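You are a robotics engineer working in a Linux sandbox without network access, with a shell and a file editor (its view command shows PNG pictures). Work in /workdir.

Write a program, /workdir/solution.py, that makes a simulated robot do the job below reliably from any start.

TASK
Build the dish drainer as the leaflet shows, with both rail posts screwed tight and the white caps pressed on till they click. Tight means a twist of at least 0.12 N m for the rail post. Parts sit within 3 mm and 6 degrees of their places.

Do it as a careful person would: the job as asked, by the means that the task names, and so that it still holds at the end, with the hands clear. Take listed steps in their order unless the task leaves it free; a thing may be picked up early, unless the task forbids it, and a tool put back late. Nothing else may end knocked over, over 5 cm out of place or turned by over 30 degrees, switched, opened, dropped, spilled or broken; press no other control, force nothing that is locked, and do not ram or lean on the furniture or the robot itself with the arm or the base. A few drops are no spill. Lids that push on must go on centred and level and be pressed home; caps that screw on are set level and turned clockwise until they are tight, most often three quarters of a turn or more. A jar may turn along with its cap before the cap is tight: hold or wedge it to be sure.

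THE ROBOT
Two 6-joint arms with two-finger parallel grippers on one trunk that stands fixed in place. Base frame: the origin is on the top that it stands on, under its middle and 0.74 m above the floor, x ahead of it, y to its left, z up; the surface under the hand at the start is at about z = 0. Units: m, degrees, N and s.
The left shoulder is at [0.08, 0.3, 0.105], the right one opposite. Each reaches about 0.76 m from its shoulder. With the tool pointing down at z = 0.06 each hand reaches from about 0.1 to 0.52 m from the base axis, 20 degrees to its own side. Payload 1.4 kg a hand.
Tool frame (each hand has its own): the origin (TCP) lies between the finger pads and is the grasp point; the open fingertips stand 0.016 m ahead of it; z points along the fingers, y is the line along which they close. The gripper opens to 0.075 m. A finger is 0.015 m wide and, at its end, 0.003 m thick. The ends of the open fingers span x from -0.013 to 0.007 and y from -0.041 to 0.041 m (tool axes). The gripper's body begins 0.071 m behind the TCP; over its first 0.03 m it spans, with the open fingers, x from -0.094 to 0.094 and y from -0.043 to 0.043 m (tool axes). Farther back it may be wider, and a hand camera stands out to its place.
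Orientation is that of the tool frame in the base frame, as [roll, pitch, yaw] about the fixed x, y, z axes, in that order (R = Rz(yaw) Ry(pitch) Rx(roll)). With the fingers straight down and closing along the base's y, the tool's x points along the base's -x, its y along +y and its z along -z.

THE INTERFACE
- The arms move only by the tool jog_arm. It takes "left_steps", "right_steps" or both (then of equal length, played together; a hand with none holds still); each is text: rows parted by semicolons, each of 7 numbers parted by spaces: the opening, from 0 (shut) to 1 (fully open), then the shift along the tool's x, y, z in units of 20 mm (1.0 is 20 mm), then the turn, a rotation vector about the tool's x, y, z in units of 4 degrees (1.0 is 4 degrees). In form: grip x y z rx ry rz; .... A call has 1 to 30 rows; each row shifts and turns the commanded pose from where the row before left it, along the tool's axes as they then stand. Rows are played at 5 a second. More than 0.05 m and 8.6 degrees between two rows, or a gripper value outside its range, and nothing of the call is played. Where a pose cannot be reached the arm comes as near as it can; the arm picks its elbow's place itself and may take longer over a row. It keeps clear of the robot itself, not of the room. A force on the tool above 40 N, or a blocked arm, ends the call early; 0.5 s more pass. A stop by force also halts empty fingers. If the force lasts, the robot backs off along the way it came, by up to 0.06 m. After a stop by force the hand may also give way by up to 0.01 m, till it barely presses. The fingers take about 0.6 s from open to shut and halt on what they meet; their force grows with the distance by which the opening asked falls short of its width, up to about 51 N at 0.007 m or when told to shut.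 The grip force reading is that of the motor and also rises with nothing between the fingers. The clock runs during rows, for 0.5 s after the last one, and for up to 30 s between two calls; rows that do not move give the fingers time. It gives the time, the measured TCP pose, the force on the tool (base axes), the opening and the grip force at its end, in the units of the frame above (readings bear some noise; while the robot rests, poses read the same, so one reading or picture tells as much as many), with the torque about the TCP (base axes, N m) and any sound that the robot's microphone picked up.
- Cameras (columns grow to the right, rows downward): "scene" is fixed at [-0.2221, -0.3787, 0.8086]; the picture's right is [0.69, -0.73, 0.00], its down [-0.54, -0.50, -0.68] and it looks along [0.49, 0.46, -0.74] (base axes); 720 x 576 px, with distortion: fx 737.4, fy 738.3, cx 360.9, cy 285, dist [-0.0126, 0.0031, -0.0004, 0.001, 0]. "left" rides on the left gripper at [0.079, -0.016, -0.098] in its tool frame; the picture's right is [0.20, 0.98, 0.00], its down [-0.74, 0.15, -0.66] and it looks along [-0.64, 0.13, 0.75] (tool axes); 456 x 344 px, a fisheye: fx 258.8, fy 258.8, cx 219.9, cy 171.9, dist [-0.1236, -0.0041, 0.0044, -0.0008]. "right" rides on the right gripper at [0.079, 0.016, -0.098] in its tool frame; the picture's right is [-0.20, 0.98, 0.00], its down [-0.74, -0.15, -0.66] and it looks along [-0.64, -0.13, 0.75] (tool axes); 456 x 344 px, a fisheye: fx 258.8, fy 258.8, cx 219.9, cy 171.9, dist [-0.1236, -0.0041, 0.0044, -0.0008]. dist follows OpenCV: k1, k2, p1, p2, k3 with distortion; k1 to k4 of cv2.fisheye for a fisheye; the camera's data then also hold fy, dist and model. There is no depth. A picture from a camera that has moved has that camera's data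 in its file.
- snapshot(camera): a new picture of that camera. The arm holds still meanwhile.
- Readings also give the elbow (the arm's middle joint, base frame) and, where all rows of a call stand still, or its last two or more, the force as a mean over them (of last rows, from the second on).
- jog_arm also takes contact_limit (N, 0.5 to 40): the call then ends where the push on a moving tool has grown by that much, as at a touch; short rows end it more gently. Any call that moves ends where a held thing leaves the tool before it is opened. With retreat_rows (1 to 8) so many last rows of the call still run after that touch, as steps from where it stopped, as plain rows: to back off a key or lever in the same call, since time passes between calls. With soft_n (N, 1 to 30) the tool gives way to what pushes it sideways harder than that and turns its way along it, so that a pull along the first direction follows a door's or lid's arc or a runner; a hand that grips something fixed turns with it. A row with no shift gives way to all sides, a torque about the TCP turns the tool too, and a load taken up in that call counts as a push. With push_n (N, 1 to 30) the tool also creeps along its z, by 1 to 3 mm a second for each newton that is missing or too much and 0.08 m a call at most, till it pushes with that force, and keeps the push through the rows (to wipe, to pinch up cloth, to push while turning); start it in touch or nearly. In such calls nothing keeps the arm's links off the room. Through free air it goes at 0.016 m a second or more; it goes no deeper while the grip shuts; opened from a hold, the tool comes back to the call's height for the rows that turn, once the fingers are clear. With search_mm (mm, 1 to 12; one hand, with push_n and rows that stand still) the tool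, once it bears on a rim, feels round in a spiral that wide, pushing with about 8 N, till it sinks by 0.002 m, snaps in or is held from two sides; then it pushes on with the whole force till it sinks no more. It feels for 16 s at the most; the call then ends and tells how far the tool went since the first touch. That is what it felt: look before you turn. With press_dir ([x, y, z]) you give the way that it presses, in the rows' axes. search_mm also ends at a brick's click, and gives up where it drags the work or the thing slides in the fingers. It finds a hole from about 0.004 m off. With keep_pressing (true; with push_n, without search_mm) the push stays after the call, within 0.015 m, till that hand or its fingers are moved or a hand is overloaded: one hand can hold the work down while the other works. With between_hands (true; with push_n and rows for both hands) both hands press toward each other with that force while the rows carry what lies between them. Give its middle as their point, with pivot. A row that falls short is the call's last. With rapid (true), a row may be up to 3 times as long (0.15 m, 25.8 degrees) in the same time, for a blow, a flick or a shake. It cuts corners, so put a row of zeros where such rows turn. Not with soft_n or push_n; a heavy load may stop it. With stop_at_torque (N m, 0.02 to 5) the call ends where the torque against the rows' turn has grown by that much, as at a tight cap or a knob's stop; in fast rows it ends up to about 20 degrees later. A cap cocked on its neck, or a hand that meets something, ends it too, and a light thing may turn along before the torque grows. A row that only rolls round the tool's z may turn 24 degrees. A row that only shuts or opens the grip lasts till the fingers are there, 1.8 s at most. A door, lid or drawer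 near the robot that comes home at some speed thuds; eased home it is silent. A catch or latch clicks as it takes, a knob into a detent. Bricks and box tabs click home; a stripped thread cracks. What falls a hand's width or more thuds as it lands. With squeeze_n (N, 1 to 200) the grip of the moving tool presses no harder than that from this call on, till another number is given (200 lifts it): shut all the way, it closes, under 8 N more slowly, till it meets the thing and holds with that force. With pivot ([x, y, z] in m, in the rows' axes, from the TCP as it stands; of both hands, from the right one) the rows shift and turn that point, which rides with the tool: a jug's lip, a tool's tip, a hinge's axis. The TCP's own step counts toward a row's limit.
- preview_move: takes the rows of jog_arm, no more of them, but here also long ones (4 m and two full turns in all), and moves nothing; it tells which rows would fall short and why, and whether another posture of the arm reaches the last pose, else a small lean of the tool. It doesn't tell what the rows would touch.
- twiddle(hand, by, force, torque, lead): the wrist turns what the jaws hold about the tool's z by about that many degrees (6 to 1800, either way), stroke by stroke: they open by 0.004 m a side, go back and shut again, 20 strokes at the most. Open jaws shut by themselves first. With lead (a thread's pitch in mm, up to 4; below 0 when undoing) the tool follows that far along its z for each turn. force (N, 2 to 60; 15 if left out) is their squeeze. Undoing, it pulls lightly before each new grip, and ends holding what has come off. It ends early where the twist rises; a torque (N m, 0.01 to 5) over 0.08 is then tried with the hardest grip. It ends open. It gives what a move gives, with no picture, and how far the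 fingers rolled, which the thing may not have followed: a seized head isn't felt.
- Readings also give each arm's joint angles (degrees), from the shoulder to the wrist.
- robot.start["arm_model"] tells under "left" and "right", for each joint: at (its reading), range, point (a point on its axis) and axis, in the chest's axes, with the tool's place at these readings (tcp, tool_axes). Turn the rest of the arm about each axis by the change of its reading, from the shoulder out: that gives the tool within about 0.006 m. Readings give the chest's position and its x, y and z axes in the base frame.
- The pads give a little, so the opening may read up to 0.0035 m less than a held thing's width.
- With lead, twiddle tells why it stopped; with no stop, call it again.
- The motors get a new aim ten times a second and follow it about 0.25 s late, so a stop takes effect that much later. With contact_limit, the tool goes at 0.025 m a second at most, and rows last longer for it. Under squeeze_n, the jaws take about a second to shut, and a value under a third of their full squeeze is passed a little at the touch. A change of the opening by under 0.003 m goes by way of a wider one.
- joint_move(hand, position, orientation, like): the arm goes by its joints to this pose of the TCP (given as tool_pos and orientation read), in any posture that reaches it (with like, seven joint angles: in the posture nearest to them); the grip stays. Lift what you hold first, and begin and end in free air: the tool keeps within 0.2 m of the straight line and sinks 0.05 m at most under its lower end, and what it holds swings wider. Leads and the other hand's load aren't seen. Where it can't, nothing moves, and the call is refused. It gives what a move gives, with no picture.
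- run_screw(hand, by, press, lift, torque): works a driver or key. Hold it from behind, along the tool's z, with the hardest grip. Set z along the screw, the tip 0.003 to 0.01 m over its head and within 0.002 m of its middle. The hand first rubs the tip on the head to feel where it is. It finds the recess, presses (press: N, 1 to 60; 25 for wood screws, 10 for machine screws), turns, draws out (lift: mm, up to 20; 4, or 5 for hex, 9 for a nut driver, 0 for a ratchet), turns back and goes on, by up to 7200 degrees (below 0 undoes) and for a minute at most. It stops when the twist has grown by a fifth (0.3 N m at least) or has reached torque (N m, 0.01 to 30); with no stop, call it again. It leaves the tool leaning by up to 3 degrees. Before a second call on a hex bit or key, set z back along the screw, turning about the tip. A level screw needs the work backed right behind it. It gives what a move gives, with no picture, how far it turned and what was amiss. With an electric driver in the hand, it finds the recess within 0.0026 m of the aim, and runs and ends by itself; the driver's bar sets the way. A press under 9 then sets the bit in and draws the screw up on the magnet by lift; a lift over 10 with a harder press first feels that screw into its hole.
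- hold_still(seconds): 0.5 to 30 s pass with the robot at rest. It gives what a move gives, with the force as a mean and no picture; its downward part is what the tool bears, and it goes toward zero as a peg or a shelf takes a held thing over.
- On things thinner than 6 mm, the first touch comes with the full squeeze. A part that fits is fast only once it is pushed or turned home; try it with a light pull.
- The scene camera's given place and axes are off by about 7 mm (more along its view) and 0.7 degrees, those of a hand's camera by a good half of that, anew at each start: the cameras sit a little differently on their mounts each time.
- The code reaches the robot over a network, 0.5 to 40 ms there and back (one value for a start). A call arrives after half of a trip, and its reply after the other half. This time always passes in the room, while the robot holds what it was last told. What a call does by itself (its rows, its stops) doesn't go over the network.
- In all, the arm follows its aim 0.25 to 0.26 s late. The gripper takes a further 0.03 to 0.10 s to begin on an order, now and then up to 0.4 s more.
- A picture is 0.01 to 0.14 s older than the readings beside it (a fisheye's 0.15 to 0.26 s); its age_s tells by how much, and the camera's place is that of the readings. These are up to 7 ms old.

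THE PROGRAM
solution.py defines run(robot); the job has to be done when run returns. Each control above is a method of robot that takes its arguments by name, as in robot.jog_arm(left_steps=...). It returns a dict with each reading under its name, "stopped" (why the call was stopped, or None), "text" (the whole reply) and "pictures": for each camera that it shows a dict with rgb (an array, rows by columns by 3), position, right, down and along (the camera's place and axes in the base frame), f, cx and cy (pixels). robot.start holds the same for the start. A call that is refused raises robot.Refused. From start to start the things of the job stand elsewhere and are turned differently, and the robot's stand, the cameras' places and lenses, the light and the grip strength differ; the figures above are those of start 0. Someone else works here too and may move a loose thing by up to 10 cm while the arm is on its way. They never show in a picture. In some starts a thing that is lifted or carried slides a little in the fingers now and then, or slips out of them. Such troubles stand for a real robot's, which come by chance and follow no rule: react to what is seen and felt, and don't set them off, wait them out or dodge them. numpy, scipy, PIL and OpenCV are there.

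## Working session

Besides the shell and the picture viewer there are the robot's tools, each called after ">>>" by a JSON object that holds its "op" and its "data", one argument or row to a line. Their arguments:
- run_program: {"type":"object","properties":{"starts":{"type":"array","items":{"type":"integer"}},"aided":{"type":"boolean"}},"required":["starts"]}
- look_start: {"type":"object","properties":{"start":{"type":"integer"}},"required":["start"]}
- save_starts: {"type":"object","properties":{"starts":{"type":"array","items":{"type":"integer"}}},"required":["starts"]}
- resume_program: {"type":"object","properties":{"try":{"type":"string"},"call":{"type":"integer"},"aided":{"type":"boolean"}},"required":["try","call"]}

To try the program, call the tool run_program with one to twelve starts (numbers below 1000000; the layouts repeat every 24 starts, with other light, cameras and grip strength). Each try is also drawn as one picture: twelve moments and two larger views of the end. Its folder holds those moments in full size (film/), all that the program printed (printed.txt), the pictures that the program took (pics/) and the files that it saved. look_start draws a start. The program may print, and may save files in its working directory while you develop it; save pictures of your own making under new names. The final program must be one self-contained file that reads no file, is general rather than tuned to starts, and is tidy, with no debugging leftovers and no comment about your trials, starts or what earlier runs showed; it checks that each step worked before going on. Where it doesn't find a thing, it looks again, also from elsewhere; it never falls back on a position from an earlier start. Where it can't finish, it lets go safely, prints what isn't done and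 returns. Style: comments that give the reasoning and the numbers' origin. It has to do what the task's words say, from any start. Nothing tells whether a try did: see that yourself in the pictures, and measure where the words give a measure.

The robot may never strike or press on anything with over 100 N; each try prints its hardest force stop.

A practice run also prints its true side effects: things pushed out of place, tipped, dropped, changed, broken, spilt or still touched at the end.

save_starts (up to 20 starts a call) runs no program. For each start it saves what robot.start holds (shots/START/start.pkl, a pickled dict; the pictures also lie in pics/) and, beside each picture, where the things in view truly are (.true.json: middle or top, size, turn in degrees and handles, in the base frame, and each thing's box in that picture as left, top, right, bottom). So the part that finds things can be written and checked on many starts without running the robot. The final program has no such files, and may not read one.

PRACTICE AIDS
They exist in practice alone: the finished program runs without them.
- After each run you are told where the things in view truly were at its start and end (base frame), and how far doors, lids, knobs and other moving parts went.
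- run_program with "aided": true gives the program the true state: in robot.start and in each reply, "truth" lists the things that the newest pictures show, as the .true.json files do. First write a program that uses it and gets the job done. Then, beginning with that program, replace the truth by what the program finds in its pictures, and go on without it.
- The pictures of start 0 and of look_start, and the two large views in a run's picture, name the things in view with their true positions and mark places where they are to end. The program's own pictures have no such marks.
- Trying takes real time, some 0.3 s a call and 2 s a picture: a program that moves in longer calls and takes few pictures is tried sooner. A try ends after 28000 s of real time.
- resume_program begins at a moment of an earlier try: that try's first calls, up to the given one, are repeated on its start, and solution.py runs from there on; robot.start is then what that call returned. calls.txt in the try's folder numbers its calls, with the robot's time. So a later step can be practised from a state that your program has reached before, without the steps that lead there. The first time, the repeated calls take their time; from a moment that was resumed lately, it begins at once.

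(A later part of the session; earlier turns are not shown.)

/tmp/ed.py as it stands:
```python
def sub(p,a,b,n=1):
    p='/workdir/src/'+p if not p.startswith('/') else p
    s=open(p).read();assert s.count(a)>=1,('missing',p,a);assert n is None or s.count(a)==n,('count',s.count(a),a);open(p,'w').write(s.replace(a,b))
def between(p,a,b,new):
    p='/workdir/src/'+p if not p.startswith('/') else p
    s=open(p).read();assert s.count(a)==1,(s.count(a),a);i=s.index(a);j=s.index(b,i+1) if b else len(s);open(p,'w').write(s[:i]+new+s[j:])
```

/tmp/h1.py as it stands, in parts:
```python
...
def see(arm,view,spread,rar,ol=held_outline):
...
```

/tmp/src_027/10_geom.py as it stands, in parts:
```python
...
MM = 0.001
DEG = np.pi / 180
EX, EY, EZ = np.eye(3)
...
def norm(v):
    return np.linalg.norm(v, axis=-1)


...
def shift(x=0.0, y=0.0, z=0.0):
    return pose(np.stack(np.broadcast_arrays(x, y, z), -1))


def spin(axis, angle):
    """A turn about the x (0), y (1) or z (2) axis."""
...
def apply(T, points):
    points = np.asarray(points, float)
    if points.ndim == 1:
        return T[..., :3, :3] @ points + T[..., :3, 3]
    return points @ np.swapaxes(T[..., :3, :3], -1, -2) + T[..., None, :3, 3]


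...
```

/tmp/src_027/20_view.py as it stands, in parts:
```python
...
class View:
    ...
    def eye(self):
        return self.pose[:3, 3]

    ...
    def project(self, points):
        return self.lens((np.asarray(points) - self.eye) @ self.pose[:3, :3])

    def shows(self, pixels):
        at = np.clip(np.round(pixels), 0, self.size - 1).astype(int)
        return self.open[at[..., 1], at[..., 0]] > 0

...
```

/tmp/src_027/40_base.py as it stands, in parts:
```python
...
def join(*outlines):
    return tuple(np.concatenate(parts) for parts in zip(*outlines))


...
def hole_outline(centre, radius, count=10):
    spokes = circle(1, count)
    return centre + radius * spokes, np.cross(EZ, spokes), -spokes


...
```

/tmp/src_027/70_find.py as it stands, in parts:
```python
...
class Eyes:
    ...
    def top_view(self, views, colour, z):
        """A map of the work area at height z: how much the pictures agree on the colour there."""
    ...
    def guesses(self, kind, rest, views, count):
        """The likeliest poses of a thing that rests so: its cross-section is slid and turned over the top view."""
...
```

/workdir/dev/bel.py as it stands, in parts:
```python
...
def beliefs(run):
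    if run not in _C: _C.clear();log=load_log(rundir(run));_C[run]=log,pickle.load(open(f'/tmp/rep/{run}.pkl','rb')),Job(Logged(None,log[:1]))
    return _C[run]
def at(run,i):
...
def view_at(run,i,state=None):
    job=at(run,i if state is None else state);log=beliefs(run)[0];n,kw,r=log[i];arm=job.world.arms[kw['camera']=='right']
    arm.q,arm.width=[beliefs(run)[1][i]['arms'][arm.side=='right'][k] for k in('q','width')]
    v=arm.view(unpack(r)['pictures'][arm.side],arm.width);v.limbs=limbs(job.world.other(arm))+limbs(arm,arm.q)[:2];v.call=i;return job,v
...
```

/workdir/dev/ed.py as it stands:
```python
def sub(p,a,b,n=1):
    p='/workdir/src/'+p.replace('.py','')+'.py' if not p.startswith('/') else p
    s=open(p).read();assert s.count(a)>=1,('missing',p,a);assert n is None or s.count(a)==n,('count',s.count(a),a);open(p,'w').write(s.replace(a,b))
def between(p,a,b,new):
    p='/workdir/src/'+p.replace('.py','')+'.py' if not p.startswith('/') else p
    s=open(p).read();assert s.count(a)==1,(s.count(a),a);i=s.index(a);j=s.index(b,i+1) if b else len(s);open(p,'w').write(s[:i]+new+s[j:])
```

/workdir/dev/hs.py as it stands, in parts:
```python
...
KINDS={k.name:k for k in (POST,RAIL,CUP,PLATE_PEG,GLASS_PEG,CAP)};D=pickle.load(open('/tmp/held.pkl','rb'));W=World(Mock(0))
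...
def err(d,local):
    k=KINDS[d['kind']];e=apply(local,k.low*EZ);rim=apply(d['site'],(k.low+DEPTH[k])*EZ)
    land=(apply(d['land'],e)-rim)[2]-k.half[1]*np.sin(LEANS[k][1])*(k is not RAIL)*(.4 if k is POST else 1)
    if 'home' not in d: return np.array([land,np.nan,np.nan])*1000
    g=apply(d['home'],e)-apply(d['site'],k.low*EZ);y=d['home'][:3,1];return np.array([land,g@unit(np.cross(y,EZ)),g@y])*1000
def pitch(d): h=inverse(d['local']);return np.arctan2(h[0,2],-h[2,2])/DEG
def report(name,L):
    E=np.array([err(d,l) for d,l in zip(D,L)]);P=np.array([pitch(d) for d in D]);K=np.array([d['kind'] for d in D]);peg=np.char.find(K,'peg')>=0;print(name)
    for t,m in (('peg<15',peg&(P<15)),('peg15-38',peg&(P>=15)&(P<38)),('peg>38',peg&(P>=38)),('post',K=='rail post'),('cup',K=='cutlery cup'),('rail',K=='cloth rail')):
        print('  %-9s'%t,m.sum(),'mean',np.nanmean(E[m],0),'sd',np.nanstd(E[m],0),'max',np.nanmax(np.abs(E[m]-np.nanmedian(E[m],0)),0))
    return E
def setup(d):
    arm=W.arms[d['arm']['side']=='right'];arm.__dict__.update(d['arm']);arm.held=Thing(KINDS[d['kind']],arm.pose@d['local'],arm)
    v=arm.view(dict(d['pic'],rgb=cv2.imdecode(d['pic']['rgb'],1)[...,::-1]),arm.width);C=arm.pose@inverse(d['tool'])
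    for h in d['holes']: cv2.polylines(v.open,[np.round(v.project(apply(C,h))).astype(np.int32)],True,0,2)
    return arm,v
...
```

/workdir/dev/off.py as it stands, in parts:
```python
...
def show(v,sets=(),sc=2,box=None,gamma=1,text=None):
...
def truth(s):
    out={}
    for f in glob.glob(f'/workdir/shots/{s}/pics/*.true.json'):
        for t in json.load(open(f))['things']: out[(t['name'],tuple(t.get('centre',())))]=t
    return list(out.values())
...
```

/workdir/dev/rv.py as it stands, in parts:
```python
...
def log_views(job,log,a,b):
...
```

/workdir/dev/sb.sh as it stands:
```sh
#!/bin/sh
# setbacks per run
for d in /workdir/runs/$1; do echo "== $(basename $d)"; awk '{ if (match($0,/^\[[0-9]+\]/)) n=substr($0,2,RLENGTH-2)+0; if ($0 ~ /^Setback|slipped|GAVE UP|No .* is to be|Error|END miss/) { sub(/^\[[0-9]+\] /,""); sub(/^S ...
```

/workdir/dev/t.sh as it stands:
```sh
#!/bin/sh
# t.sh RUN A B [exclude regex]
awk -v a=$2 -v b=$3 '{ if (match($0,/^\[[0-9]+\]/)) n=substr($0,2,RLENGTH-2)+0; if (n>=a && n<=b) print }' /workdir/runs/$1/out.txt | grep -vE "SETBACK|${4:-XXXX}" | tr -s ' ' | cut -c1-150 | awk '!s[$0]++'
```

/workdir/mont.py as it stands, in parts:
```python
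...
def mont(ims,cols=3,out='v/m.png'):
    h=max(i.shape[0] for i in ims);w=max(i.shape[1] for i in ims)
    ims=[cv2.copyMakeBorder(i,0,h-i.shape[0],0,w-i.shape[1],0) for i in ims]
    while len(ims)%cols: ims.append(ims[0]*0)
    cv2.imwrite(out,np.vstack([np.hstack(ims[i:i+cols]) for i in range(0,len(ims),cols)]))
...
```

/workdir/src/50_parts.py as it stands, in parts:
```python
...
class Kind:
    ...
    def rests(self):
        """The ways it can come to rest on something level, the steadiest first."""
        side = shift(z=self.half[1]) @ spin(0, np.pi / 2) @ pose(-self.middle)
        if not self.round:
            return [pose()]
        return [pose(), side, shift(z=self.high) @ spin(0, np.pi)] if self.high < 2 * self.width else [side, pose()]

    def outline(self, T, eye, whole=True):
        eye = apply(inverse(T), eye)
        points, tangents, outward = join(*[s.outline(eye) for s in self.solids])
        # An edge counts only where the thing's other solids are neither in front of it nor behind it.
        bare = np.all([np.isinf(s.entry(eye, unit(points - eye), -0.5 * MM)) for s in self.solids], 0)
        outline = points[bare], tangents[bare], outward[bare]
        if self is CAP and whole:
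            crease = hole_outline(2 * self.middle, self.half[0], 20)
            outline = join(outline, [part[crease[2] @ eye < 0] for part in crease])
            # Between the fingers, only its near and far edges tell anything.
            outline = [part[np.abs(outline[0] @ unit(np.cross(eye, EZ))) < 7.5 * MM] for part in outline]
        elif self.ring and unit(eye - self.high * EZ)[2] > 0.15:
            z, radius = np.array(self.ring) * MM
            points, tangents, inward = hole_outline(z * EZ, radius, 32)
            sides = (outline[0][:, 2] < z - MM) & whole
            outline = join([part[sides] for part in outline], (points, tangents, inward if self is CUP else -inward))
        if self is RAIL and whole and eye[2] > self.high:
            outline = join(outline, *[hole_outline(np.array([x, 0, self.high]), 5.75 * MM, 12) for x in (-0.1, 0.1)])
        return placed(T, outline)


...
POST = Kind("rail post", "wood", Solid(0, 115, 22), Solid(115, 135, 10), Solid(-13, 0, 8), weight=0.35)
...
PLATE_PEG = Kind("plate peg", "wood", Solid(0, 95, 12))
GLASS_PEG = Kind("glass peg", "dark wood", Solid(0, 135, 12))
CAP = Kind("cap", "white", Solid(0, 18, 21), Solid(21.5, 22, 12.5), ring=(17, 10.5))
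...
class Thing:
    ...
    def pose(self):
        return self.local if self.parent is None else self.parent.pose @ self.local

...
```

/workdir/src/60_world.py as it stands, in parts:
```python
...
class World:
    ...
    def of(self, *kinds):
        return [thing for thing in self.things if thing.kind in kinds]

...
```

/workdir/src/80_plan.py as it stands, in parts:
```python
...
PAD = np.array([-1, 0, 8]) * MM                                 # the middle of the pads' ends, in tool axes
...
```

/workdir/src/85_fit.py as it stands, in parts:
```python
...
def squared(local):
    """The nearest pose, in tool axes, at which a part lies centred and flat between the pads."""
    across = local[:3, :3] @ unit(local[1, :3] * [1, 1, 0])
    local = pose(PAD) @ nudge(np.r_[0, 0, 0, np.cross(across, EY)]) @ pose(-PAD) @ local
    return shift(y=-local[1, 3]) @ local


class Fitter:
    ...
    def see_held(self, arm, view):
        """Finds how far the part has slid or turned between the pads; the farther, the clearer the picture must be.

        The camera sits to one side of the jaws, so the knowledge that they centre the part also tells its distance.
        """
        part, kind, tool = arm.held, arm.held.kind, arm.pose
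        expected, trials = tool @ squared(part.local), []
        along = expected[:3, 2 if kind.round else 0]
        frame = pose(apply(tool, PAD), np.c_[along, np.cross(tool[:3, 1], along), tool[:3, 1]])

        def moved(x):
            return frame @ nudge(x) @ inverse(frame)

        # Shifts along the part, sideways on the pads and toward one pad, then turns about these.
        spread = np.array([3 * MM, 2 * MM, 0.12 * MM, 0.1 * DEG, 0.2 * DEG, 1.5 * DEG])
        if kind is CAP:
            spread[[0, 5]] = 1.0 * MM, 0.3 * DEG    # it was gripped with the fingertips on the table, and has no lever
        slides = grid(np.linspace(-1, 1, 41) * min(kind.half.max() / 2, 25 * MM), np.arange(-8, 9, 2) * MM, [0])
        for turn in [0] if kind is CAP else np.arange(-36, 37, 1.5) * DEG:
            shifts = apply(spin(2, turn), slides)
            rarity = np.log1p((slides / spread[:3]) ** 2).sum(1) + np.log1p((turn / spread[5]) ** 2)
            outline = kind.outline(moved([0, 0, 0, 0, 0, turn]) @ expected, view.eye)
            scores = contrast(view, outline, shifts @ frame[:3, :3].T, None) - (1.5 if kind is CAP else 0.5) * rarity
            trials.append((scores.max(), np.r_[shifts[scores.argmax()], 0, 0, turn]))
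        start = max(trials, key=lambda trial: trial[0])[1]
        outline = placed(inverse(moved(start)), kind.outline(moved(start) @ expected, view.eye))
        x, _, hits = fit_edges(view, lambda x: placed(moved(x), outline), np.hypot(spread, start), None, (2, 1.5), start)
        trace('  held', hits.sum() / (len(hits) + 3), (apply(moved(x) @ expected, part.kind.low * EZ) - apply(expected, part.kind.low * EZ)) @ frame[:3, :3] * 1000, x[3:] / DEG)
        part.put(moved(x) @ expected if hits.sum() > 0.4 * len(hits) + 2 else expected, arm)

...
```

```bash
cd /workdir && cat > /tmp/h2.py <<'EOF'
exec(open('/tmp/h1.py').read().split("if __name__=='__main__':\n    report")[0])
sp=np.array([1.5,1.2,.2,.1,.2,1.0])*np.r_[[MM]*3,[DEG]*3];rar=float(sys.argv[1])
S=D[::6]
base=[see(*setup(d),sp,rar)[0] for d in S]
for name,ax,turn in (('ax+5',5,0),('ax-5',-5,0),('ax+10',10,0),('turn8',0,8),('turn-15',0,-15)):
    E=[]
    for d,b in zip(S,base):
        k=KINDS[d['kind']];l=d['local']@pose(ax*MM*(EZ if k.round else EX));l=pose(PAD)@spin(1,turn*DEG)@pose(-PAD)@l
        r=see(*setup(dict(d,local=l)),sp,rar)[0];E.append(norm(apply(r,k.low*EZ)-apply(b,k.low*EZ))*1000)
    E=np.array(E);print(rar,name,'<2mm',(E<2).mean().round(2),'<3.5',(E<3.5).mean().round(2),[(d['kind'][:5],int(pitch(d)),int(e)) for d,e in zip(S,E) if e>3.5][:12])
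EOF
(OMP_NUM_THREADS=1 python3 /tmp/h2.py 1.2 & OMP_NUM_THREADS=1 python3 /tmp/h2.py 0.7; wait)
```

```text
0.7 ax+5 <2mm 0.57 <3.5 0.74 [('plate', 50, 8), ('cloth', 26, 4), ('plate', -6, 4), ('plate', 25, 4), ('cloth', 33, 5), ('glass', 26, 4), ('glass', 26, 4), ('glass', 25, 3), ('plate', 26, 5), ('plate', 10, 3), ('plate', 26, 5), ('glass', 17, 4)]
0.7 ax-5 <2mm 0.77 <3.5 0.87 [('glass', 26, 5), ('glass', 25, 5), ('plate', -5, 6), ('plate', 10, 5), ('glass', 17, 5), ('plate', 42, 3), ('glass', 18, 6)]
0.7 ax+10 <2mm 0.68 <3.5 0.83 [('cloth', 26, 9), ('plate', -6, 7), ('glass', 42, 5), ('cloth', 33, 8), ('glass', 25, 3), ('plate', -5, 8), ('plate', 10, 7), ('plate', 42, 3), ('plate', 50, 5)]
0.7 turn8 <2mm 0.6 <3.5 0.68 [('plate', 49, 4), ('rail ', 25, 5), ('plate', 50, 6), ('plate', 50, 6), ('glass', 42, 15), ('plate', 50, 7), ('plate', 50, 5), ('plate', 42, 4), ('plate', 50, 4), ('plate', 10, 3), ('plate', 49, 6), ('plate', 42, 6)]
0.7 turn-15 <2mm 0.62 <3.5 0.79 [('plate', 49, 8), ('plate', 25, 4), ('plate', 50, 6), ('plate', 50, 8), ('plate', 50, 7), ('rail ', 49, 3), ('plate', 49, 5), ('glass', 18, 3), ('plate', 50, 8), ('plate', 50, 4), ('plate', 42, 3)]
1.2 ax+5 <2mm 0.51 <3.5 0.72 [('rail ', 25, 4), ('cloth', 26, 4), ('plate', -6, 4), ('plate', 25, 4), ('cloth', 33, 5), ('plate', 50, 6), ('glass', 26, 4), ('glass', 25, 3), ('rail ', 49, 3), ('plate', 26, 5), ('plate', 10, 4), ('rail ', 17, 5)]
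1.2 ax-5 <2mm 0.66 <3.5 0.75 [('rail ', 25, 6), ('plate', 50, 4), ('plate', -6, 6), ('glass', 42, 6), ('cloth', 33, 4), ('glass', 26, 5), ('plate', 18, 6), ('glass', 25, 4), ('plate', -5, 5), ('plate', 26, 4), ('plate', 10, 4), ('glass', 17, 5)]
1.2 ax+10 <2mm 0.6 <3.5 0.75 [('rail ', 25, 4), ('cloth', 26, 9), ('plate', -6, 7), ('glass', 42, 5), ('plate', 25, 5), ('cloth', 33, 8), ('glass', 25, 9), ('plate', -5, 9), ('plate', 10, 8), ('rail ', 17, 7), ('plate', 26, 5), ('glass', 17, 3)]
1.2 turn8 <2mm 0.55 <3.5 0.57 [('plate', 49, 4), ('rail ', 25, 9), ('plate', 50, 6), ('plate', 50, 6), ('rail ', 25, 12), ('plate', 42, 4), ('glass', 42, 15), ('plate', 50, 8), ('plate', 50, 7), ('plate', 42, 4), ('plate', 50, 4), ('plate', 26, 11)]
1.2 turn-15 <2mm 0.55 <3.5 0.66 [('plate', 49, 8), ('plate', 25, 4), ('plate', 50, 6), ('plate', 50, 12), ('plate', 50, 7), ('plate', 50, 5), ('plate', 18, 4), ('plate', 50, 7), ('rail ', 49, 3), ('plate', 10, 14), ('plate', 49, 6), ('plate', 42, 5)]
```

```bash
cd /workdir && cat > /tmp/h3.py <<'EOF'
exec(open('/tmp/h1.py').read().split("if __name__=='__main__':\n    report")[0])
sp=np.array(eval(sys.argv[2]))*np.r_[[MM]*3,[DEG]*3];rar=float(sys.argv[1])
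R=[see(*setup(d),sp,rar) for d in D]
report(str(sys.argv[1:]),[r[0] for r in R])
for d,r in zip(D,R):
    if np.abs(r[1][:2]).max()>.004 or abs(r[1][5])>3*DEG: print(d['kind'],'%.0f'%pitch(d),r[1][[0,1,2]]*1000,'%.1f'%(r[1][5]/DEG),err(d,r[0]),err(d,squared(d['local'])))
EOF
(OMP_NUM_THREADS=1 python3 /tmp/h3.py 0.7 '[1.3,1.2,.2,.1,.2,1.0]' > /tmp/o1 & OMP_NUM_THREADS=1 python3 /tmp/h3.py 0.9 '[1.3,1.0,.2,.1,.2,2.0]' > /tmp/o2; wait); cat /tmp/o1 /tmp/o2
```

```text
['0.7', '[1.3,1.2,.2,.1,.2,1.0]']
  peg<15    28 mean [0.34 0.99 0.04] sd [3.37 1.6  0.61] max [11.36  5.08  1.4 ]
  peg15-38  103 mean [-1.32  0.62 -0.04] sd [1.29 1.86 0.94] max [ 5.19 14.55  3.24]
  peg>38    102 mean [-1.22 -1.11 -0.17] sd [1.36 1.99 0.92] max [4.76 4.61 2.06]
  post      48 mean [-1.55 -3.7  -1.94] sd [0.94 2.71 1.95] max [2.12 8.06 4.03]
  cup       18 mean [-4.26 -0.18  0.51] sd [1.09 1.22 1.19] max [3.04 2.46 2.76]
  rail      18 mean [ 0.12 -0.41 -0.34] sd [1.35 1.41 1.37] max [4.17 3.61 3.13]
cloth rail 43 [-1.56  3.88  0.03] 3.0 [-4.05 -1.52  2.39] [-0.28  0.37  2.36]
plate peg 49 [0.24 4.99 0.26] 0.2 [ 0.23  2.27 -0.74] [-1.22 -2.58 -1.07]
plate peg 26 [-4.09 -0.34  0.07] -0.1 [-3.24  2.25  2.21] [0.82 2.49 2.11]
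cutlery cup 11 [4.65 1.03 0.15] -1.6 [-5.32 -1.03 -1.1 ] [-10.07  -4.76  -1.39]
plate peg 26 [1.27 0.26 0.11] -3.4 [-0.71  0.42 -0.15] [-2.59 -3.02 -0.35]
plate peg 34 [ 0.72  0.46 -0.02] -4.1 [-1.26  0.73 -0.33] [-2.71 -3.52 -0.31]
cloth rail -22 [-0.04 -2.38  0.16] -4.3 [ 1.54  1.52 -0.53] [ 2.92  0.62 -0.71]
cloth rail 34 [6.35 2.34 0.16] 1.0 [-0.74 -0.31  1.44] [ 1.43 -6.48  1.27]
plate peg 50 [0.99 4.38 0.27] 0.1 [-0.92 -1.18  1.04] [-2.84 -5.42  0.62]
plate peg 51 [1.1  4.2  0.29] 0.0 [-1.28 -1.3   1.04] [-3.28 -5.48  0.61]
plate peg 18 [0.59 0.29 0.11] -3.3 [-1.94  3.2   0.88] [-3.13 -0.14  0.69]
['0.9', '[1.3,1.0,.2,.1,.2,2.0]']
  peg<15    28 mean [0.41 0.99 0.02] sd [3.28 1.65 0.62] max [11.32  5.22  1.47]
  peg15-38  103 mean [-1.41  0.81 -0.04] sd [1.23 1.85 0.95] max [ 5.38 14.87  3.29]
  peg>38    102 mean [-1.33 -0.92 -0.17] sd [1.47 2.13 0.92] max [5.03 5.24 2.06]
  post      48 mean [-1.6  -3.58 -1.96] sd [0.94 2.67 1.95] max [2.71 7.81 3.99]
  cup       18 mean [-4.25 -0.16  0.5 ] sd [1.06 1.21 1.19] max [3.   2.48 2.75]
  rail      18 mean [ 0.27 -0.15 -0.32] sd [0.91 1.55 1.39] max [2.21 3.59 3.29]
plate peg 51 [0.99 0.04 0.07] -7.2 [-0.79  1.96 -0.64] [-3.6  -4.19 -0.73]
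plate peg 50 [-4.9   0.38 -0.09] -0.8 [-6.   -1.76  0.55] [-0.97 -2.78  0.68]
plate peg 26 [-4.12 -0.28  0.07] -0.1 [-3.25  2.28  2.22] [0.82 2.49 2.11]
plate peg 42 [-0.03  0.44  0.01] -3.7 [-1.12 -0.61 -0.4 ] [-1.97 -4.44 -0.44]
plate peg 34 [1.32 0.38 0.09] -3.0 [-0.45  0.98  0.1 ] [-2.31 -2.17 -0.04]
plate peg 34 [-0.13  0.45  0.04] -3.2 [-1.09  1.01  0.12] [-1.47 -2.16  0.07]
cutlery cup 11 [ 5.08 -0.23  0.05] -2.5 [-4.93 -0.89 -1.17] [-10.07  -4.76  -1.39]
plate peg 41 [0.15 0.22 0.1 ] -3.1 [-5.64  2.97 -0.29] [-6.62  0.05 -0.44]
plate peg 26 [1.29 0.14 0.11] -3.6 [-0.68  0.42 -0.16] [-2.59 -3.02 -0.35]
plate peg 50 [0.94 0.26 0.16] -5.3 [-0.86   nan   nan] [-3.27   nan   nan]
plate peg 34 [1.55 0.26 0.1 ] -3.2 [-0.23  0.19  0.06] [-2.42 -3.41 -0.14]
plate peg 34 [ 0.63  0.28 -0.01] -4.4 [-1.31  0.84 -0.32] [-2.71 -3.52 -0.31]
plate peg 2 [-0.1  -0.07  0.02] -3.6 [-1.41  3.02  1.29] [-0.72 -0.28  1.26]
cloth rail -22 [ 0.95 -1.37  0.24] -3.4 [ 1.18  2.25 -0.45] [ 2.92  0.62 -0.71]
plate peg 34 [0.77 0.12 0.12] -3.7 [-3.13   nan   nan] [-4.69   nan   nan]
plate peg 42 [-0.01  0.12  0.19] -4.1 [-0.88 -0.45  0.54] [-1.79 -5.41  0.16]
plate peg 18 [0.78 0.26 0.13] -3.3 [-0.36  1.2  -0.03] [-1.85 -2.13 -0.24]
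plate peg 34 [0.19 0.3  0.1 ] -4.2 [-1.11  2.02  0.12] [-2.2  -2.14 -0.05]
rail post 50 [-0.47  0.41  0.  ] -4.7 [-2.03 -2.06 -0.75] [-3.12 -8.89 -0.77]
plate peg 34 [1.12 0.22 0.06] -3.0 [-0.42  0.4  -0.76] [-2.05 -2.58 -0.85]
cloth rail 34 [6.34 2.35 0.16] 1.0 [-0.74 -0.31  1.44] [ 1.43 -6.48  1.27]
plate peg 51 [1.1  4.2  0.29] 0.0 [-1.29 -1.31  1.04] [-3.28 -5.48  0.61]
plate peg 34 [1.46 0.21 0.12] -3.6 [-0.26   nan   nan] [-2.47   nan   nan]
plate peg 18 [0.56 0.19 0.11] -3.5 [-1.96  3.23  0.87] [-3.13 -0.14  0.69]
plate peg 10 [0.81 0.26 0.02] -3.1 [-1.79  1.56 -0.07] [-1.99 -1.54 -0.11]
```

```bash
cd /workdir && cat > /tmp/e.py <<'EOF'
exec(open('/workdir/dev/ed.py').read())
sub('85_fit',"spread = np.array([3 * MM, 2 * MM, 0.12 * MM, 0.1 * DEG, 0.2 * DEG, 1.5 * DEG])","spread = np.array([1.3 * MM, 1.2 * MM, 0.2 * MM, 0.1 * DEG, 0.2 * DEG, 1.2 * DEG])")
sub('85_fit',"spread[[0, 5]] = 1.0 * MM, 0.3 * DEG    # it","spread[[0, 1, 2, 5]] = MM, 2 * MM, 0.12 * MM, 0.3 * DEG    # it")
sub('85_fit',"(1.5 if kind is CAP else 0.5) * rarity","(1.5 if kind is CAP else 0.8) * rarity")
sub('50_parts',"""        if self is CAP and whole:
            crease = hole_outline(2 * self.middle, self.half[0], 20)
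            outline = join(outline, [part[crease[2] @ eye < 0] for part in crease])
            # Between""","""        if self in (CAP, PLATE_PEG, GLASS_PEG) and whole and eye[2] > self.high:
            # The near rim of the top shows as clearly as the far one, and would be taken for it.
            crease = hole_outline(2 * self.middle, self.half[0], 20 if self is CAP else 16)
            outline = join(outline, [part[crease[2] @ eye < 0] for part in crease])
        if self is CAP and whole:
            # Between""")
EOF
python3 /tmp/e.py; dev/sb.sh 027_start20 30; dev/t.sh 027_start20 0 140 'settle|    end|  base' | head -120
```

```text
== 027_start20
 rail post does not show where it was. 119
 rail post does not go into its place. 202,263
 right arm was held up (stopped in row 3 (right hand): the arm was bloc 310,318
 right arm was held up (out of reach). 324
 GAVE UP rail post 324
 rail post does not go into its place. 385
 right arm was held up (out of reach). 391
 rail post does not go into its place. 566,654,729
 rail post cannot be placed as it is held. 780
 GAVE UP rail post 780
 rail post does not go into its place. 831,890,950
 END missing 2 1695.50 1010
[64] leaflet [0.43 0.02 0. ] 0.79 0.85
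[64] guess holder of the plate pegs 0.50 0.74 [357.49 342.98 10.95] [ 0. -0. 1.]
[64] holder [357.42 343.12] 169.05 [0.92 0.92 0.93 0.83 0.91 0.83 0.92 0.83 0.93 0.79]
[64] holder [357.42 343.12] -10.95 [0.79 0.93 0.83 0.92 0.83 0.91 0.83 0.93 0.92 0.92]
[64] guess holder of the posts 0.63 0.83 [ 213.74 -233.85 11.08] [0. 0. 1.]
[64] holder [ 213.6 -233.79] 173.47 [0.13 0.07 0. 0.02 0.13]
[64] holder [ 213.71 -233.76] -6.54 [0.05 0.15 0.04 0. 0.08]
[64] guess cloth rail 0.72 0.97 [161.6 83.17 8.07] [-0. 0. 1.]
[64] guess cutlery cup 0.46 0.78 [ 49.99 -111.54 50.17] [-0. -0. 1.]
[64] guess cap 0.45 0.99 [ 149.45 -126.5 8.95] [-0. 0. 1.]
[64] guess cap 0.36 0.94 [112.75 203.25 8.99] [-0. 0. 1.]
[64] guess cap 0.26 0.96 [ 415.82 -254.27 8.79] [-0. 0. 1.]
[64] guess glass peg 0.60 0.95 [ 131.7 -147.81 5.89] [1. 0.04 0. ]
[64] guess glass peg 0.57 0.91 [ 236.94 -128.09 5.86] [ 0.86 -0.5 -0. ]
[64] guess glass peg 0.34 0.74 [-130.33 -227.84 6.04] [0.97 0.24 0. ]
[104] guess rail post 0.49 0.69 [162.35 132.38 13.71] [ 0.07 -1. -0.05]
[104] guess rail post 0.46 0.84 [448.3 -87.17 21.13] [ 0.01 -1. 0. ]
[106] rail post right pitch -54.00 cost 27.76 [162.35 132.38 13.71] to [253.43 84.93 85.5 ] t 211.10
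[110] sight rail post 0.60 [160.7 117.55 13.75] [ 0.62 -14.72] [ 1.65 -57.2 ]
[111] rail post right pitch -46.00 cost 23.48 [160.7 117.55 13.75] to [317.13 35.52 85.5 ] t 249.40
[115] sight rail post 0.67 [163.26 102.08 12.48] [ 1.43 -15.51] [ 2.77 -57.16]
[116] rail post right pitch -54.00 cost 26.69 [163.26 102.08 12.48] to [253.43 84.93 85.5 ] t 257.50
[119] sight rail post nan [163.26 102.08 12.48] [0. 0.] [ 2.77 -57.16]
Setback: the rail post does not show where it was.
[119] locate rail post [163.26 102.08 12.48]
[133] sight rail post 0.57 [162.04 104.85 12.5 ] [-1.11 2.78] [ 2.66 -57.17]
[135] rail post right pitch -54.00 cost 25.07 [162.04 104.85 12.5 ] to [253.43 84.93 85.5 ] t 291.00
[138] sight rail post nan [162.04 104.85 12.5 ] [0. 0.] [ 2.66 -57.17]
[140] at [ 1.24 0.03 -0.21] tips 2.65 [ 2.2 -2. 7.6]
```

>>> {"op": "look_start", "data": {
  "start": 44
}}

```text
clock: 0.0
left_tool_pos: [0.3971, 0.2941, 0.1206]
left_orientation: [-179.3, -0.3, -179.9]
left_ft_force: [-0.6, 0.3, -0.1]
left_wrist_torque: [-0.03, -0.03, 0.0]
left_gripper_width: 0.075
left_gripper_force: 0.0
left_joint angles: [0.6, 24.7, 0.0, 75.4, 80.1, 89.3, 0.7]
left_elbow: [0.19, 0.2991, 0.345]
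right_tool_pos: [0.3975, -0.2952, 0.1264]
right_orientation: [179.4, -0.4, -179.7]
right_ft_force: [0.1, 0.6, -0.3]
right_wrist_torque: [-0.03, -0.02, -0.02]
right_gripper_width: 0.075
right_gripper_force: 0.1
right_joint angles: [0.5, 25.2, 0.0, 73.5, 81.7, 89.4, 0.2]
right_elbow: [0.192, -0.2991, 0.344]
chest position: [0.0002, -0.0, 0.105]
chest axes: [[1.0, 0.0, 0.0], [0.0, 1.0, 0.0], [0.0, 0.0, 1.0]]
pictures: runs/028_start44/pics/000_scene.png, runs/028_start44/pics/000_right.png, runs/028_start44/pics/000_left.png
```

View /workdir/runs/028_start44/pics/000_scene.png

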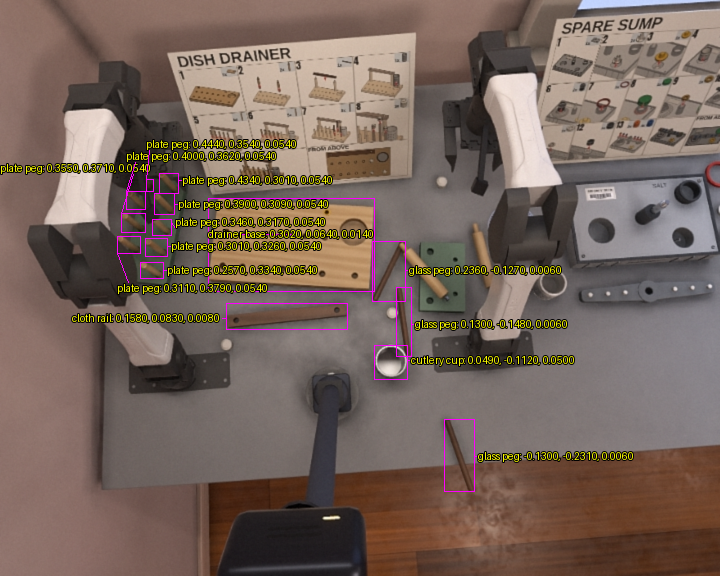

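```bash
cd /workdir && python3 - <<'EOF'
exec(open('dev/off.py').read())
for t in truth(20): 
    if 'plate' not in t['name']: print(t['name'],np.array(t.get('centre',[0,0,0]))*1000,{k:v for k,v in t.items() if k not in('name','centre','box','size')})
mont([cv2.imread('shots/20/pics/000_scene.png')],1)
EOF
```

```text
drainer base [302.  64.  14.] {'yaw': -97.0, 'tilt': 0, 'foot_top_z': [0.0, 0.028]}
glass peg [-130. -231.    6.] {'yaw': 104.0, 'tilt': 90, 'foot_top_z': [-0.001, 0.013]}
glass peg [ 130. -148.    6.] {'yaw': -87.0, 'tilt': 90, 'foot_top_z': [-0.001, 0.013]}
glass peg [ 236. -127.    6.] {'yaw': 60.0, 'tilt': 90, 'foot_top_z': [-0.002, 0.015]}
cloth rail [158.  83.   8.] {'yaw': -88.0, 'tilt': 0, 'foot_top_z': [0.0, 0.016]}
cutlery cup [  49. -112.   50.] {'yaw': -7.0, 'tilt': 0, 'foot_top_z': [0.0, 0.1]}
```

View /workdir/v/m.png

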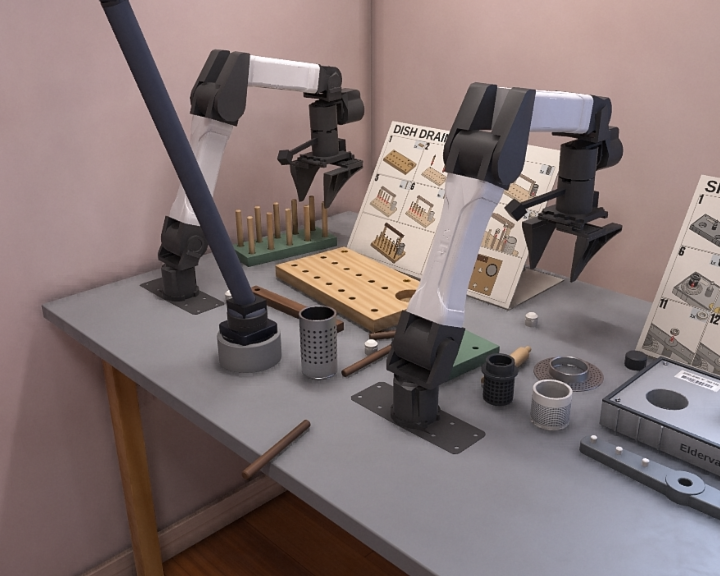

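```bash
cd /workdir && cat dev/rv.py && python3 - <<'EOF'
exec(open('dev/off.py').read());exec(open('dev/bel.py').read())
run='027_start20'
log=beliefs(run)[0]
idx=[i for i,(n,kw,r) in enumerate(log) if n=='snapshot' and i<=104]
print(len(idx))
ims=[]
for i in idx:
    job,v=view_at(run,i,106)
    p=v.project(np.array([[.23,-.23,.02]]))
    if v.shows(p)[0]:
        ims.append((norm(v.eye-[.23,-.23,.02]),show(v,sc=1.5,box=np.r_[p[0]-105,p[0]+105],text=i,gamma=.8)))
ims.sort(key=lambda x:x[0]);print([round(x[0],2) for x in ims])
mont([x[1] for x in ims[:8]],4)
for i in idx:
    for t in log[i][2].get('truth',[]):
        if 'post' in t['name']: print(i,t); break
EOF
```

```text
# offline: rebuild views from a log.  V=log_views(job,log,a,b)
def log_views(job,log,a,b):
    out=[]
    for i,(n,kw,r) in enumerate(log[:b+1]):
        if isinstance(r,str) or i==0: continue
        if 'left_tool_pos' in r and n!='snapshot':
            for arm in job.world.arms: arm.note(r)
        if n=='snapshot' and i>=a:
            arm=job.world.arms[kw['camera']=='right'];v=arm.view(unpack(r)['pictures'][arm.side],arm.width);v.limbs=limbs(job.world.other(arm))+limbs(arm,arm.q)[:2];v.call=i;out.append(v)
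    return out
def offline_first_look(run):
    log=load_log(rundir(run));job=Job(Logged(None,log));V=log_views(job,log,0,120)
    def tour(points,count,known=(),arm=None):
        vs=[V.pop(0) for _ in range(min(count,len(V)))]
        for v in vs: v.pose=v.arm.true_pose(v.q)@v.arm.mount
        job.eyes.views=job.eyes.views+vs;return vs or job.eyes.views
    job.eyes.tour=tour
    for a in job.world.arms: a.move=lambda *x,**k:None
    job.survey.first_look();return job
import io,contextlib
def before_stock(r):
    class Stop(Exception): pass
    def ts(s,views): G['s']=s,views;raise Stop
    old=Survey.take_stock;Survey.take_stock=ts
    try:
        with contextlib.redirect_stdout(io.StringIO()): offline_first_look(r)
    except Stop: pass
    Survey.take_stock=old;return G['s']
def fallen_case(run,state,a,b,kind,near):
    log=load_log(rundir(run));job=Job(Logged(None,log));restore(job,run,state);V=log_views(job,log,a,b)
    w=job.world;w.things.remove(min(w.of(kind),key=lambda t:norm(t.middle[:2]-near)))
    return job,V
30Traceback (most recent call last):
  File "<stdin>", line 8, in <module>
  File "<string>", line 23, in view_at
KeyError: 5
```

View /workdir/v/m.png

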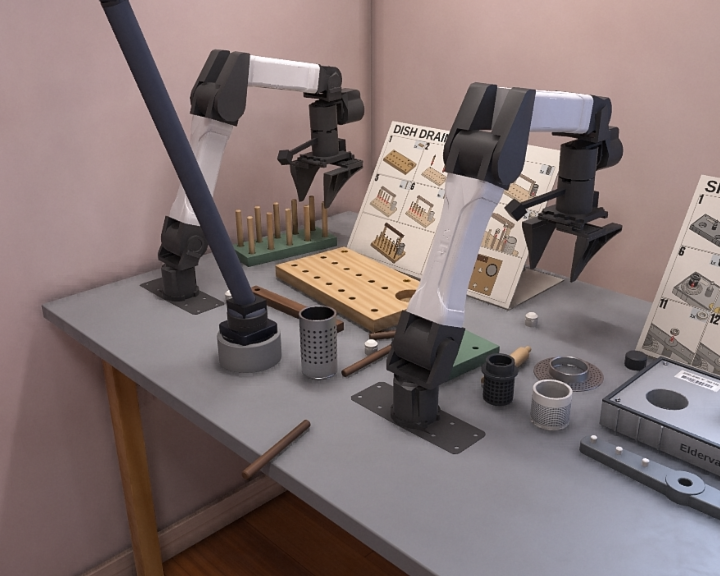

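```bash
cd /workdir && cat > dev/fc.py <<'EOF'
# exec: case(run,state,a,b) -> job at believed state, views of calls a..b; crops(V,point)
exec(open('/workdir/dev/off.py').read());exec(open('/workdir/dev/bel.py').read());exec(open('/workdir/dev/rv.py').read())
def case(run,state,a,b):
    job=at(run,state);V=log_views(job,beliefs(run)[0],a,b);job.eyes.views=V;return job,V
def crops(V,p,things=(),n=8,half=105,sc=1.5,cols=4):
    p=np.array(p,float);ims=[]
    for v in sorted([v for v in V if v.shows(v.project(p[None]))[0]],key=lambda v:norm(v.eye-p))[:n]:
        px=v.project(p[None])[0];ims.append(show(v,[v.project(t.kind.outline(t.pose,v.eye)[0]) for t in things],sc=sc,box=np.r_[px-half,px+half],text=v.call,gamma=.8))
    mont(ims,cols)
def truths(run,a,b,name):
    out={}
    for n,kw,r in beliefs(run)[0][a:b+1]:
        for t in (r.get('truth',[]) if isinstance(r,dict) else []):
            if name in t['name'] and t.get('tilt',0)>20: out[tuple(np.round(np.array(t['centre'])*1000))]=(t['name'],t['yaw'],t['tilt'])
    return out
EOF
python3 - <<'EOF'
exec(open('dev/fc.py').read())
job,V=case('027_start20',106,0,104)
print(truths('027_start20',0,104,'post'))
crops(V,[.23,-.23,.02])
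EOF
```

```text
{}
```

View /workdir/v/m.png

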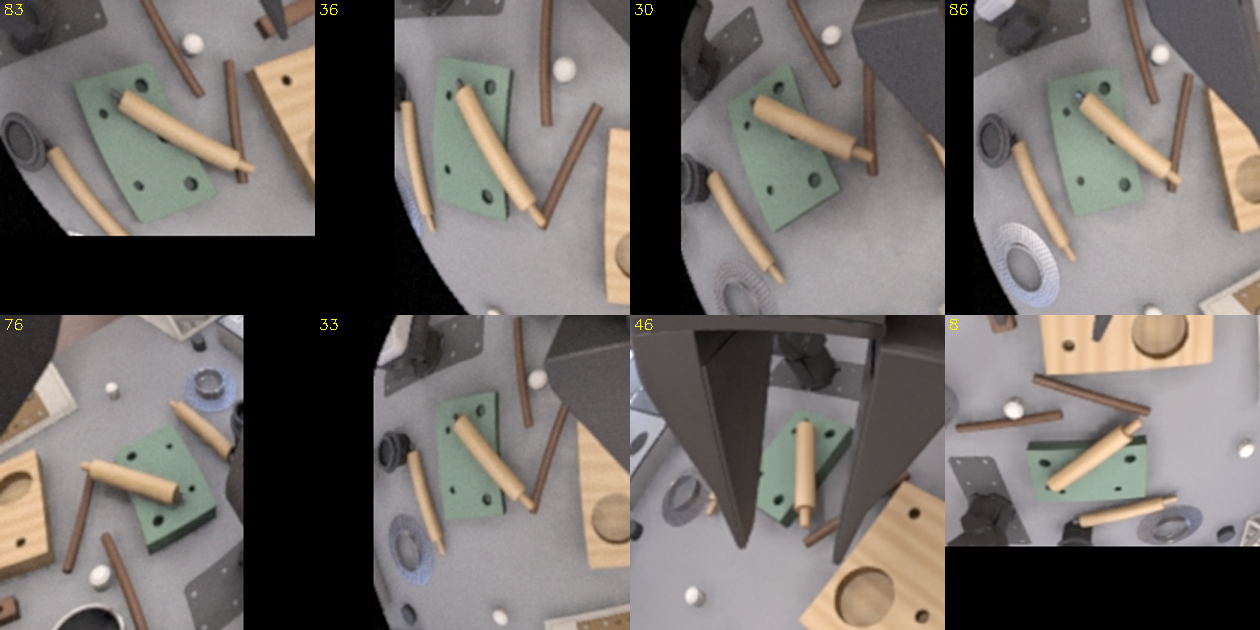

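```bash
cd /workdir && python3 - <<'EOF'
exec(open('dev/fc.py').read())
job,V=case('027_start20',106,0,104);w=job.world
for t in w.of(POST): w.things.remove(t)
w.things=[t for i,t in enumerate(w.things) if t.kind.colour or i<7 or not t.kind.round]
ims=[]
for z in (.011,.033):
    t=time.time();m=job.eyes.top_view(V[-12:],'wood',z);print(time.time()-t)
    ims.append(cv2.resize(cv2.cvtColor((m[::-1,::-1]*255).astype(np.uint8),cv2.COLOR_GRAY2BGR),None,fx=1.4,fy=1.4))
    for s,g in job.eyes.guesses(POST,shift(z=z-.011)@POST.rests()[0],V[-12:],6): print(z,round(float(s),2),apply(g,POST.middle)*1000,g[:3,2])
mont(ims,2);os.rename('v/m.png','v/a.png')
print(truths('027_start13',440,760,'peg'))
job,V=case('027_start13',552,530,600);print([v.call for v in V])
EOF
dev/t.sh 027_start13 400 800 'settle|    end|  base|offer|held|pressed|  at|gripped' | head -90
```

```text
0.20386767387390137
0.011 0.59 [ 242.5 -322.5   11. ] [0.99 0.1  0.  ]
0.011 0.42 [-150.  -35.   11.] [ 0. -1.  0.]
0.011 0.35 [-150.  -167.5   11. ] [0.07 1.   0.  ]
0.011 0.32 [-150.  -95.   11.] [ 0. -1.  0.]
0.011 0.31 [ 300. -315.   11.] [0.98 0.17 0.  ]
0.011 0.29 [-150. -295.   11.] [ 0.07 -1.    0.  ]
0.19826006889343262
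0.033 0.75 [440.  -82.5  33. ] [ 0. -1.  0.]
0.033 0.64 [ 222.5 -197.5   33. ] [0.83 0.56 0.  ]
0.033 0.45 [442.5 110.   33. ] [0.07 1.   0.  ]
0.033 0.43 [-140.  -45.   33.] [ 0. -1.  0.]
0.033 0.4 [-150.   122.5   33. ] [0.07 1.   0.  ]
0.033 0.4 [167.5  17.5  33. ] [ 0. -1.  0.]
{(np.float64(337.0), np.float64(63.0), np.float64(34.0)): ('plate peg', -36.0, 90), (np.float64(257.0), np.float64(89.0), np.float64(34.0)): ('plate peg', -92.0, 90), (np.float64(257.0), np.float64(87.0), np.float64(39.0)): ('plate peg', -92.0, 80), (np.float64(257.0), np.float64(86.0), np.float64(39.0)): ('plate peg', -92.0, 80), (np.float64(257.0), np.float64(85.0), np.float64(39.0)): ('plate peg', -90.0, 81), (np.float64(257.0), np.float64(82.0), np.float64(38.0)): ('plate peg', -88.0, 83), (np.float64(257.0), np.float64(93.0), np.float64(34.0)): ('plate peg', -84.0, 89), (np.float64(256.0), np.float64(99.0), np.float64(34.0)): ('plate peg', -75.0, 90), (np.float64(338.0), np.float64(63.0), np.float64(34.0)): ('plate peg', -36.0, 90), (np.float64(257.0), np.float64(99.0), np.float64(34.0)): ('plate peg', -75.0, 90)}
[538, 540, 544, 548, 552, 555, 558, 562, 565, 569, 579, 593, 600]
[433] seated 0.47 [-0. 0. 0.99] [-0.12 0.05]
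[445] seated 0.46 [ 0.01 -0. 2.17] [-0.11 0.09]
Setback: the plate peg is not seen to sit in its place.
[445] locate plate peg [292.3 5.78 57.5 ]
[459] sight plate peg 0.49 [286.09 5.1 57.06] [ 0.4 -0.18] [-7.83 -0.11]
[459] guess plate peg 0.48 0.86 [294.17 341.09 47.9 ] [0. 0. 1.]
[461] plate peg left pitch -14.00 cost 3.07 [203.22 342.51 53.9 ] to [292.19 5.38 57.5 ] t 880.20
solution.py:1792: UserWarning: Gimbal lock detected. Setting third angle to zero since it is not possible to uniquely determine all angles.
 self.world.go(arm, arm.joints_for(shift(z=clear_above(part, planned)) @ planned), carry.opening)
[464] sight holder of the plate pegs 0.85 [293.73 313.61 10.94] [ 0.59 -1.45] [0.07 0.01]
[464] sight plate peg 0.92 [203.78 340.32 53.84] [-0.33 -0.65] [ 0.29 -0.15]
[483] seated 0.77 [-0. -0. 0.36] [-0.05 -0.01]
[484] plate peg left pitch -6.00 cost 2.82 [338.64 286.38 53.39] to [293.01 45.72 57.5 ] t 961.70
[487] sight holder of the plate pegs 0.82 [293.34 315.05 10.98] [-0.38 1.44] [ 0.01 -0.01]
[487] sight plate peg 0.89 [339. 287.77 53.81] [ 0.38 -0.13] [ 0.38 -0.1 ]
[517] seated 0.77 [-0. 0.01 -0.42] [-0.09 0.15]
[518] plate peg left pitch 2.00 cost 2.81 [248.39 342.1 53.5 ] to [292.7 85.89 57.5 ] t 1019.20
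[521] sight holder of the plate pegs 0.91 [294.98 315.36 10.61] [1.66 0.31] [-0.08 0. ]
[521] sight plate peg 0.89 [249.67 342.54 52.97] [-0.43 0.05] [-0.11 -0.26]
[540] seated 0.30 [0. 0. 0.91] [0.07 0.02]
[552] seated 0.42 [-0.01 0.01 0.7 ] [-0.13 0.06]
[552] locate plate peg [291.9 86. 57.5]
[565] sight plate peg 0.50 [290.58 85.28 57.51] [-1.2 -0.36] [-0.28 -0.1 ]
[565] guess plate peg 0.52 0.93 [383.39 281.03 47.5 ] [-0. 0. 1.]
[566] plate peg left pitch 2.00 cost 2.75 [340.13 342.02 53.17] to [292.01 85.72 57.5 ] t 1101.40
[569] sight holder of the plate pegs 0.86 [294.15 314.17 11.04] [-0.85 -1.19] [-0. -0.]
[569] sight plate peg 0.79 [338.77 341.03 53.26] [-0.29 0.05] [-0.13 -0.21]
[602] seated 0.78 [-0.01 0.01 -0.6 ] [-0.14 0.17]
[603] plate peg left pitch 26.00 cost 1.35 [384.16 341.12 53.54] to [363.29 -74.01 57.5 ] t 1161.00
[606] sight holder of the plate pegs 0.64 [294.99 315.41 11.03] [0.84 1.24] [-0.01 -0.01]
[606] sight plate peg 0.92 [384.85 341.49 53.6 ] [-0.19 -0.43] [-0.09 -0.14]
[622] seated 0.90 [0. 0. 0.13] [-0.07 0.19]
[623] plate peg left pitch 26.00 cost 13.48 [295.1 342.41 53.53] to [363.07 -33.54 57.5 ] t 1194.30
[626] sight holder of the plate pegs 0.70 [293.53 313.78 11.71] [-1.44 -1.63] [-0.09 -0.04]
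[626] sight plate peg nan [293.44 340.75 54.23] [0. 0.] [-0.09 -0.04]
Setback: the plate peg does not show where it was.
[626] locate plate peg [293.44 340.75 54.23]
[641] sight holder of the plate pegs 0.81 [292.75 314.59 10.99] [-0.8 0.8] [0. 0.]
[641] sight holder of the plate pegs 0.79 [292.75 314.56 10.99] [ 0. -0.03] [-0. -0.]
[641] sight plate peg nan [293. 341.56 53.49] [0. 0.] [-0. -0.]
[641] guess plate peg 0.60 0.77 [225.56 28.43 47.54] [-0.01 -0. 1. ]
[643] plate peg left pitch -30.00 cost 6.91 [225.56 28.43 47.54] to [363.07 -33.54 57.5 ] t 1230.90
[647] sight plate peg nan [225.56 28.43 47.54] [0. 0.] [-0.31 -0.02]
[647] locate plate peg [225.56 28.43 47.54]
solution.py:1178: UserWarning: Gimbal lock detected. Setting third angle to zero since it is not possible to uniquely determine all angles.
 self.world.go(arm, stances.pop(sweep(np.array(stances), arm.q).argmin()), LOOK_OPENING)
[663] sight plate peg 0.52 [216.03 26.13 47.59] [-9.49 -2.27] [-0.35 -0.06]
[663] guess plate peg 0.50 0.81 [ 327.77 -181.39 47.56] [ 0. -0. 1.]
[665] plate peg left pitch 26.00 cost 1.37 [294.17 341.09 47.9 ] to [363.07 -33.54 57.5 ] t 1288.00
[668] sight plate peg 0.69 [300.67 344.78 48.36] [6.44 3.78] [ 0.13 -0.08]
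[701] seated 0.78 [-0.01 -0.01 3.05] [-0.03 -0.17]
[711] seated 0.84 [ 0.02 -0.01 0.08] [-0.11 0.25]
[713] plate peg left pitch 18.00 cost 14.48 [382.49 286.71 53.49] to [362.37 5.91 57.5 ] t 1362.90
[717] sight holder of the plate pegs 0.85 [294.45 313.43 11.13] [ 1.7 -1.13] [-0.01 0.02]
[717] sight plate peg 0.88 [384.06 285.82 53.62] [-0.08 0.01] [-0.15 0. ]
[732] seated 0.82 [-0.01 -0.01 -0.49] [0.1 0.05]
[733] plate peg left pitch 18.00 cost 1.59 [383.39 281.03 47.5 ] to [362.11 46.02 57.5 ] t 1418.50
[736] sight plate peg 0.00 [383.92 278.46 47.5 ] [ 0.52 -2.57] [-0. 0.]
[736] locate plate peg [383.39 281.03 47.5 ]
[750] sight plate peg 0.00 [383.39 281.03 47.5 ] [0. 0.] [-0. 0.]
[750] guess plate peg 0.48 0.85 [245.55 166.95 47.49] [0. 0. 1.]
[752] plate peg left pitch -62.00 cost 36.92 [245.55 166.95 47.49] to [249.25 286.76 53.63] t 1446.80
[756] sight plate peg 0.46 [253.35 163.35 47.57] [ 7.77 -3.61] [0.05 0.04]
[760] no plan [inf, inf, inf, inf] [0.7, 1.0]
Setback: no grasp brings the plate peg to its place.
[760] GAVE UP plate peg
Setback: there is no free way for the left hand.
[760] no plan [inf, inf, inf, inf] [0.3, 1.0]
[760] END missing 2 1485.30
real 2004 cpu 134
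```

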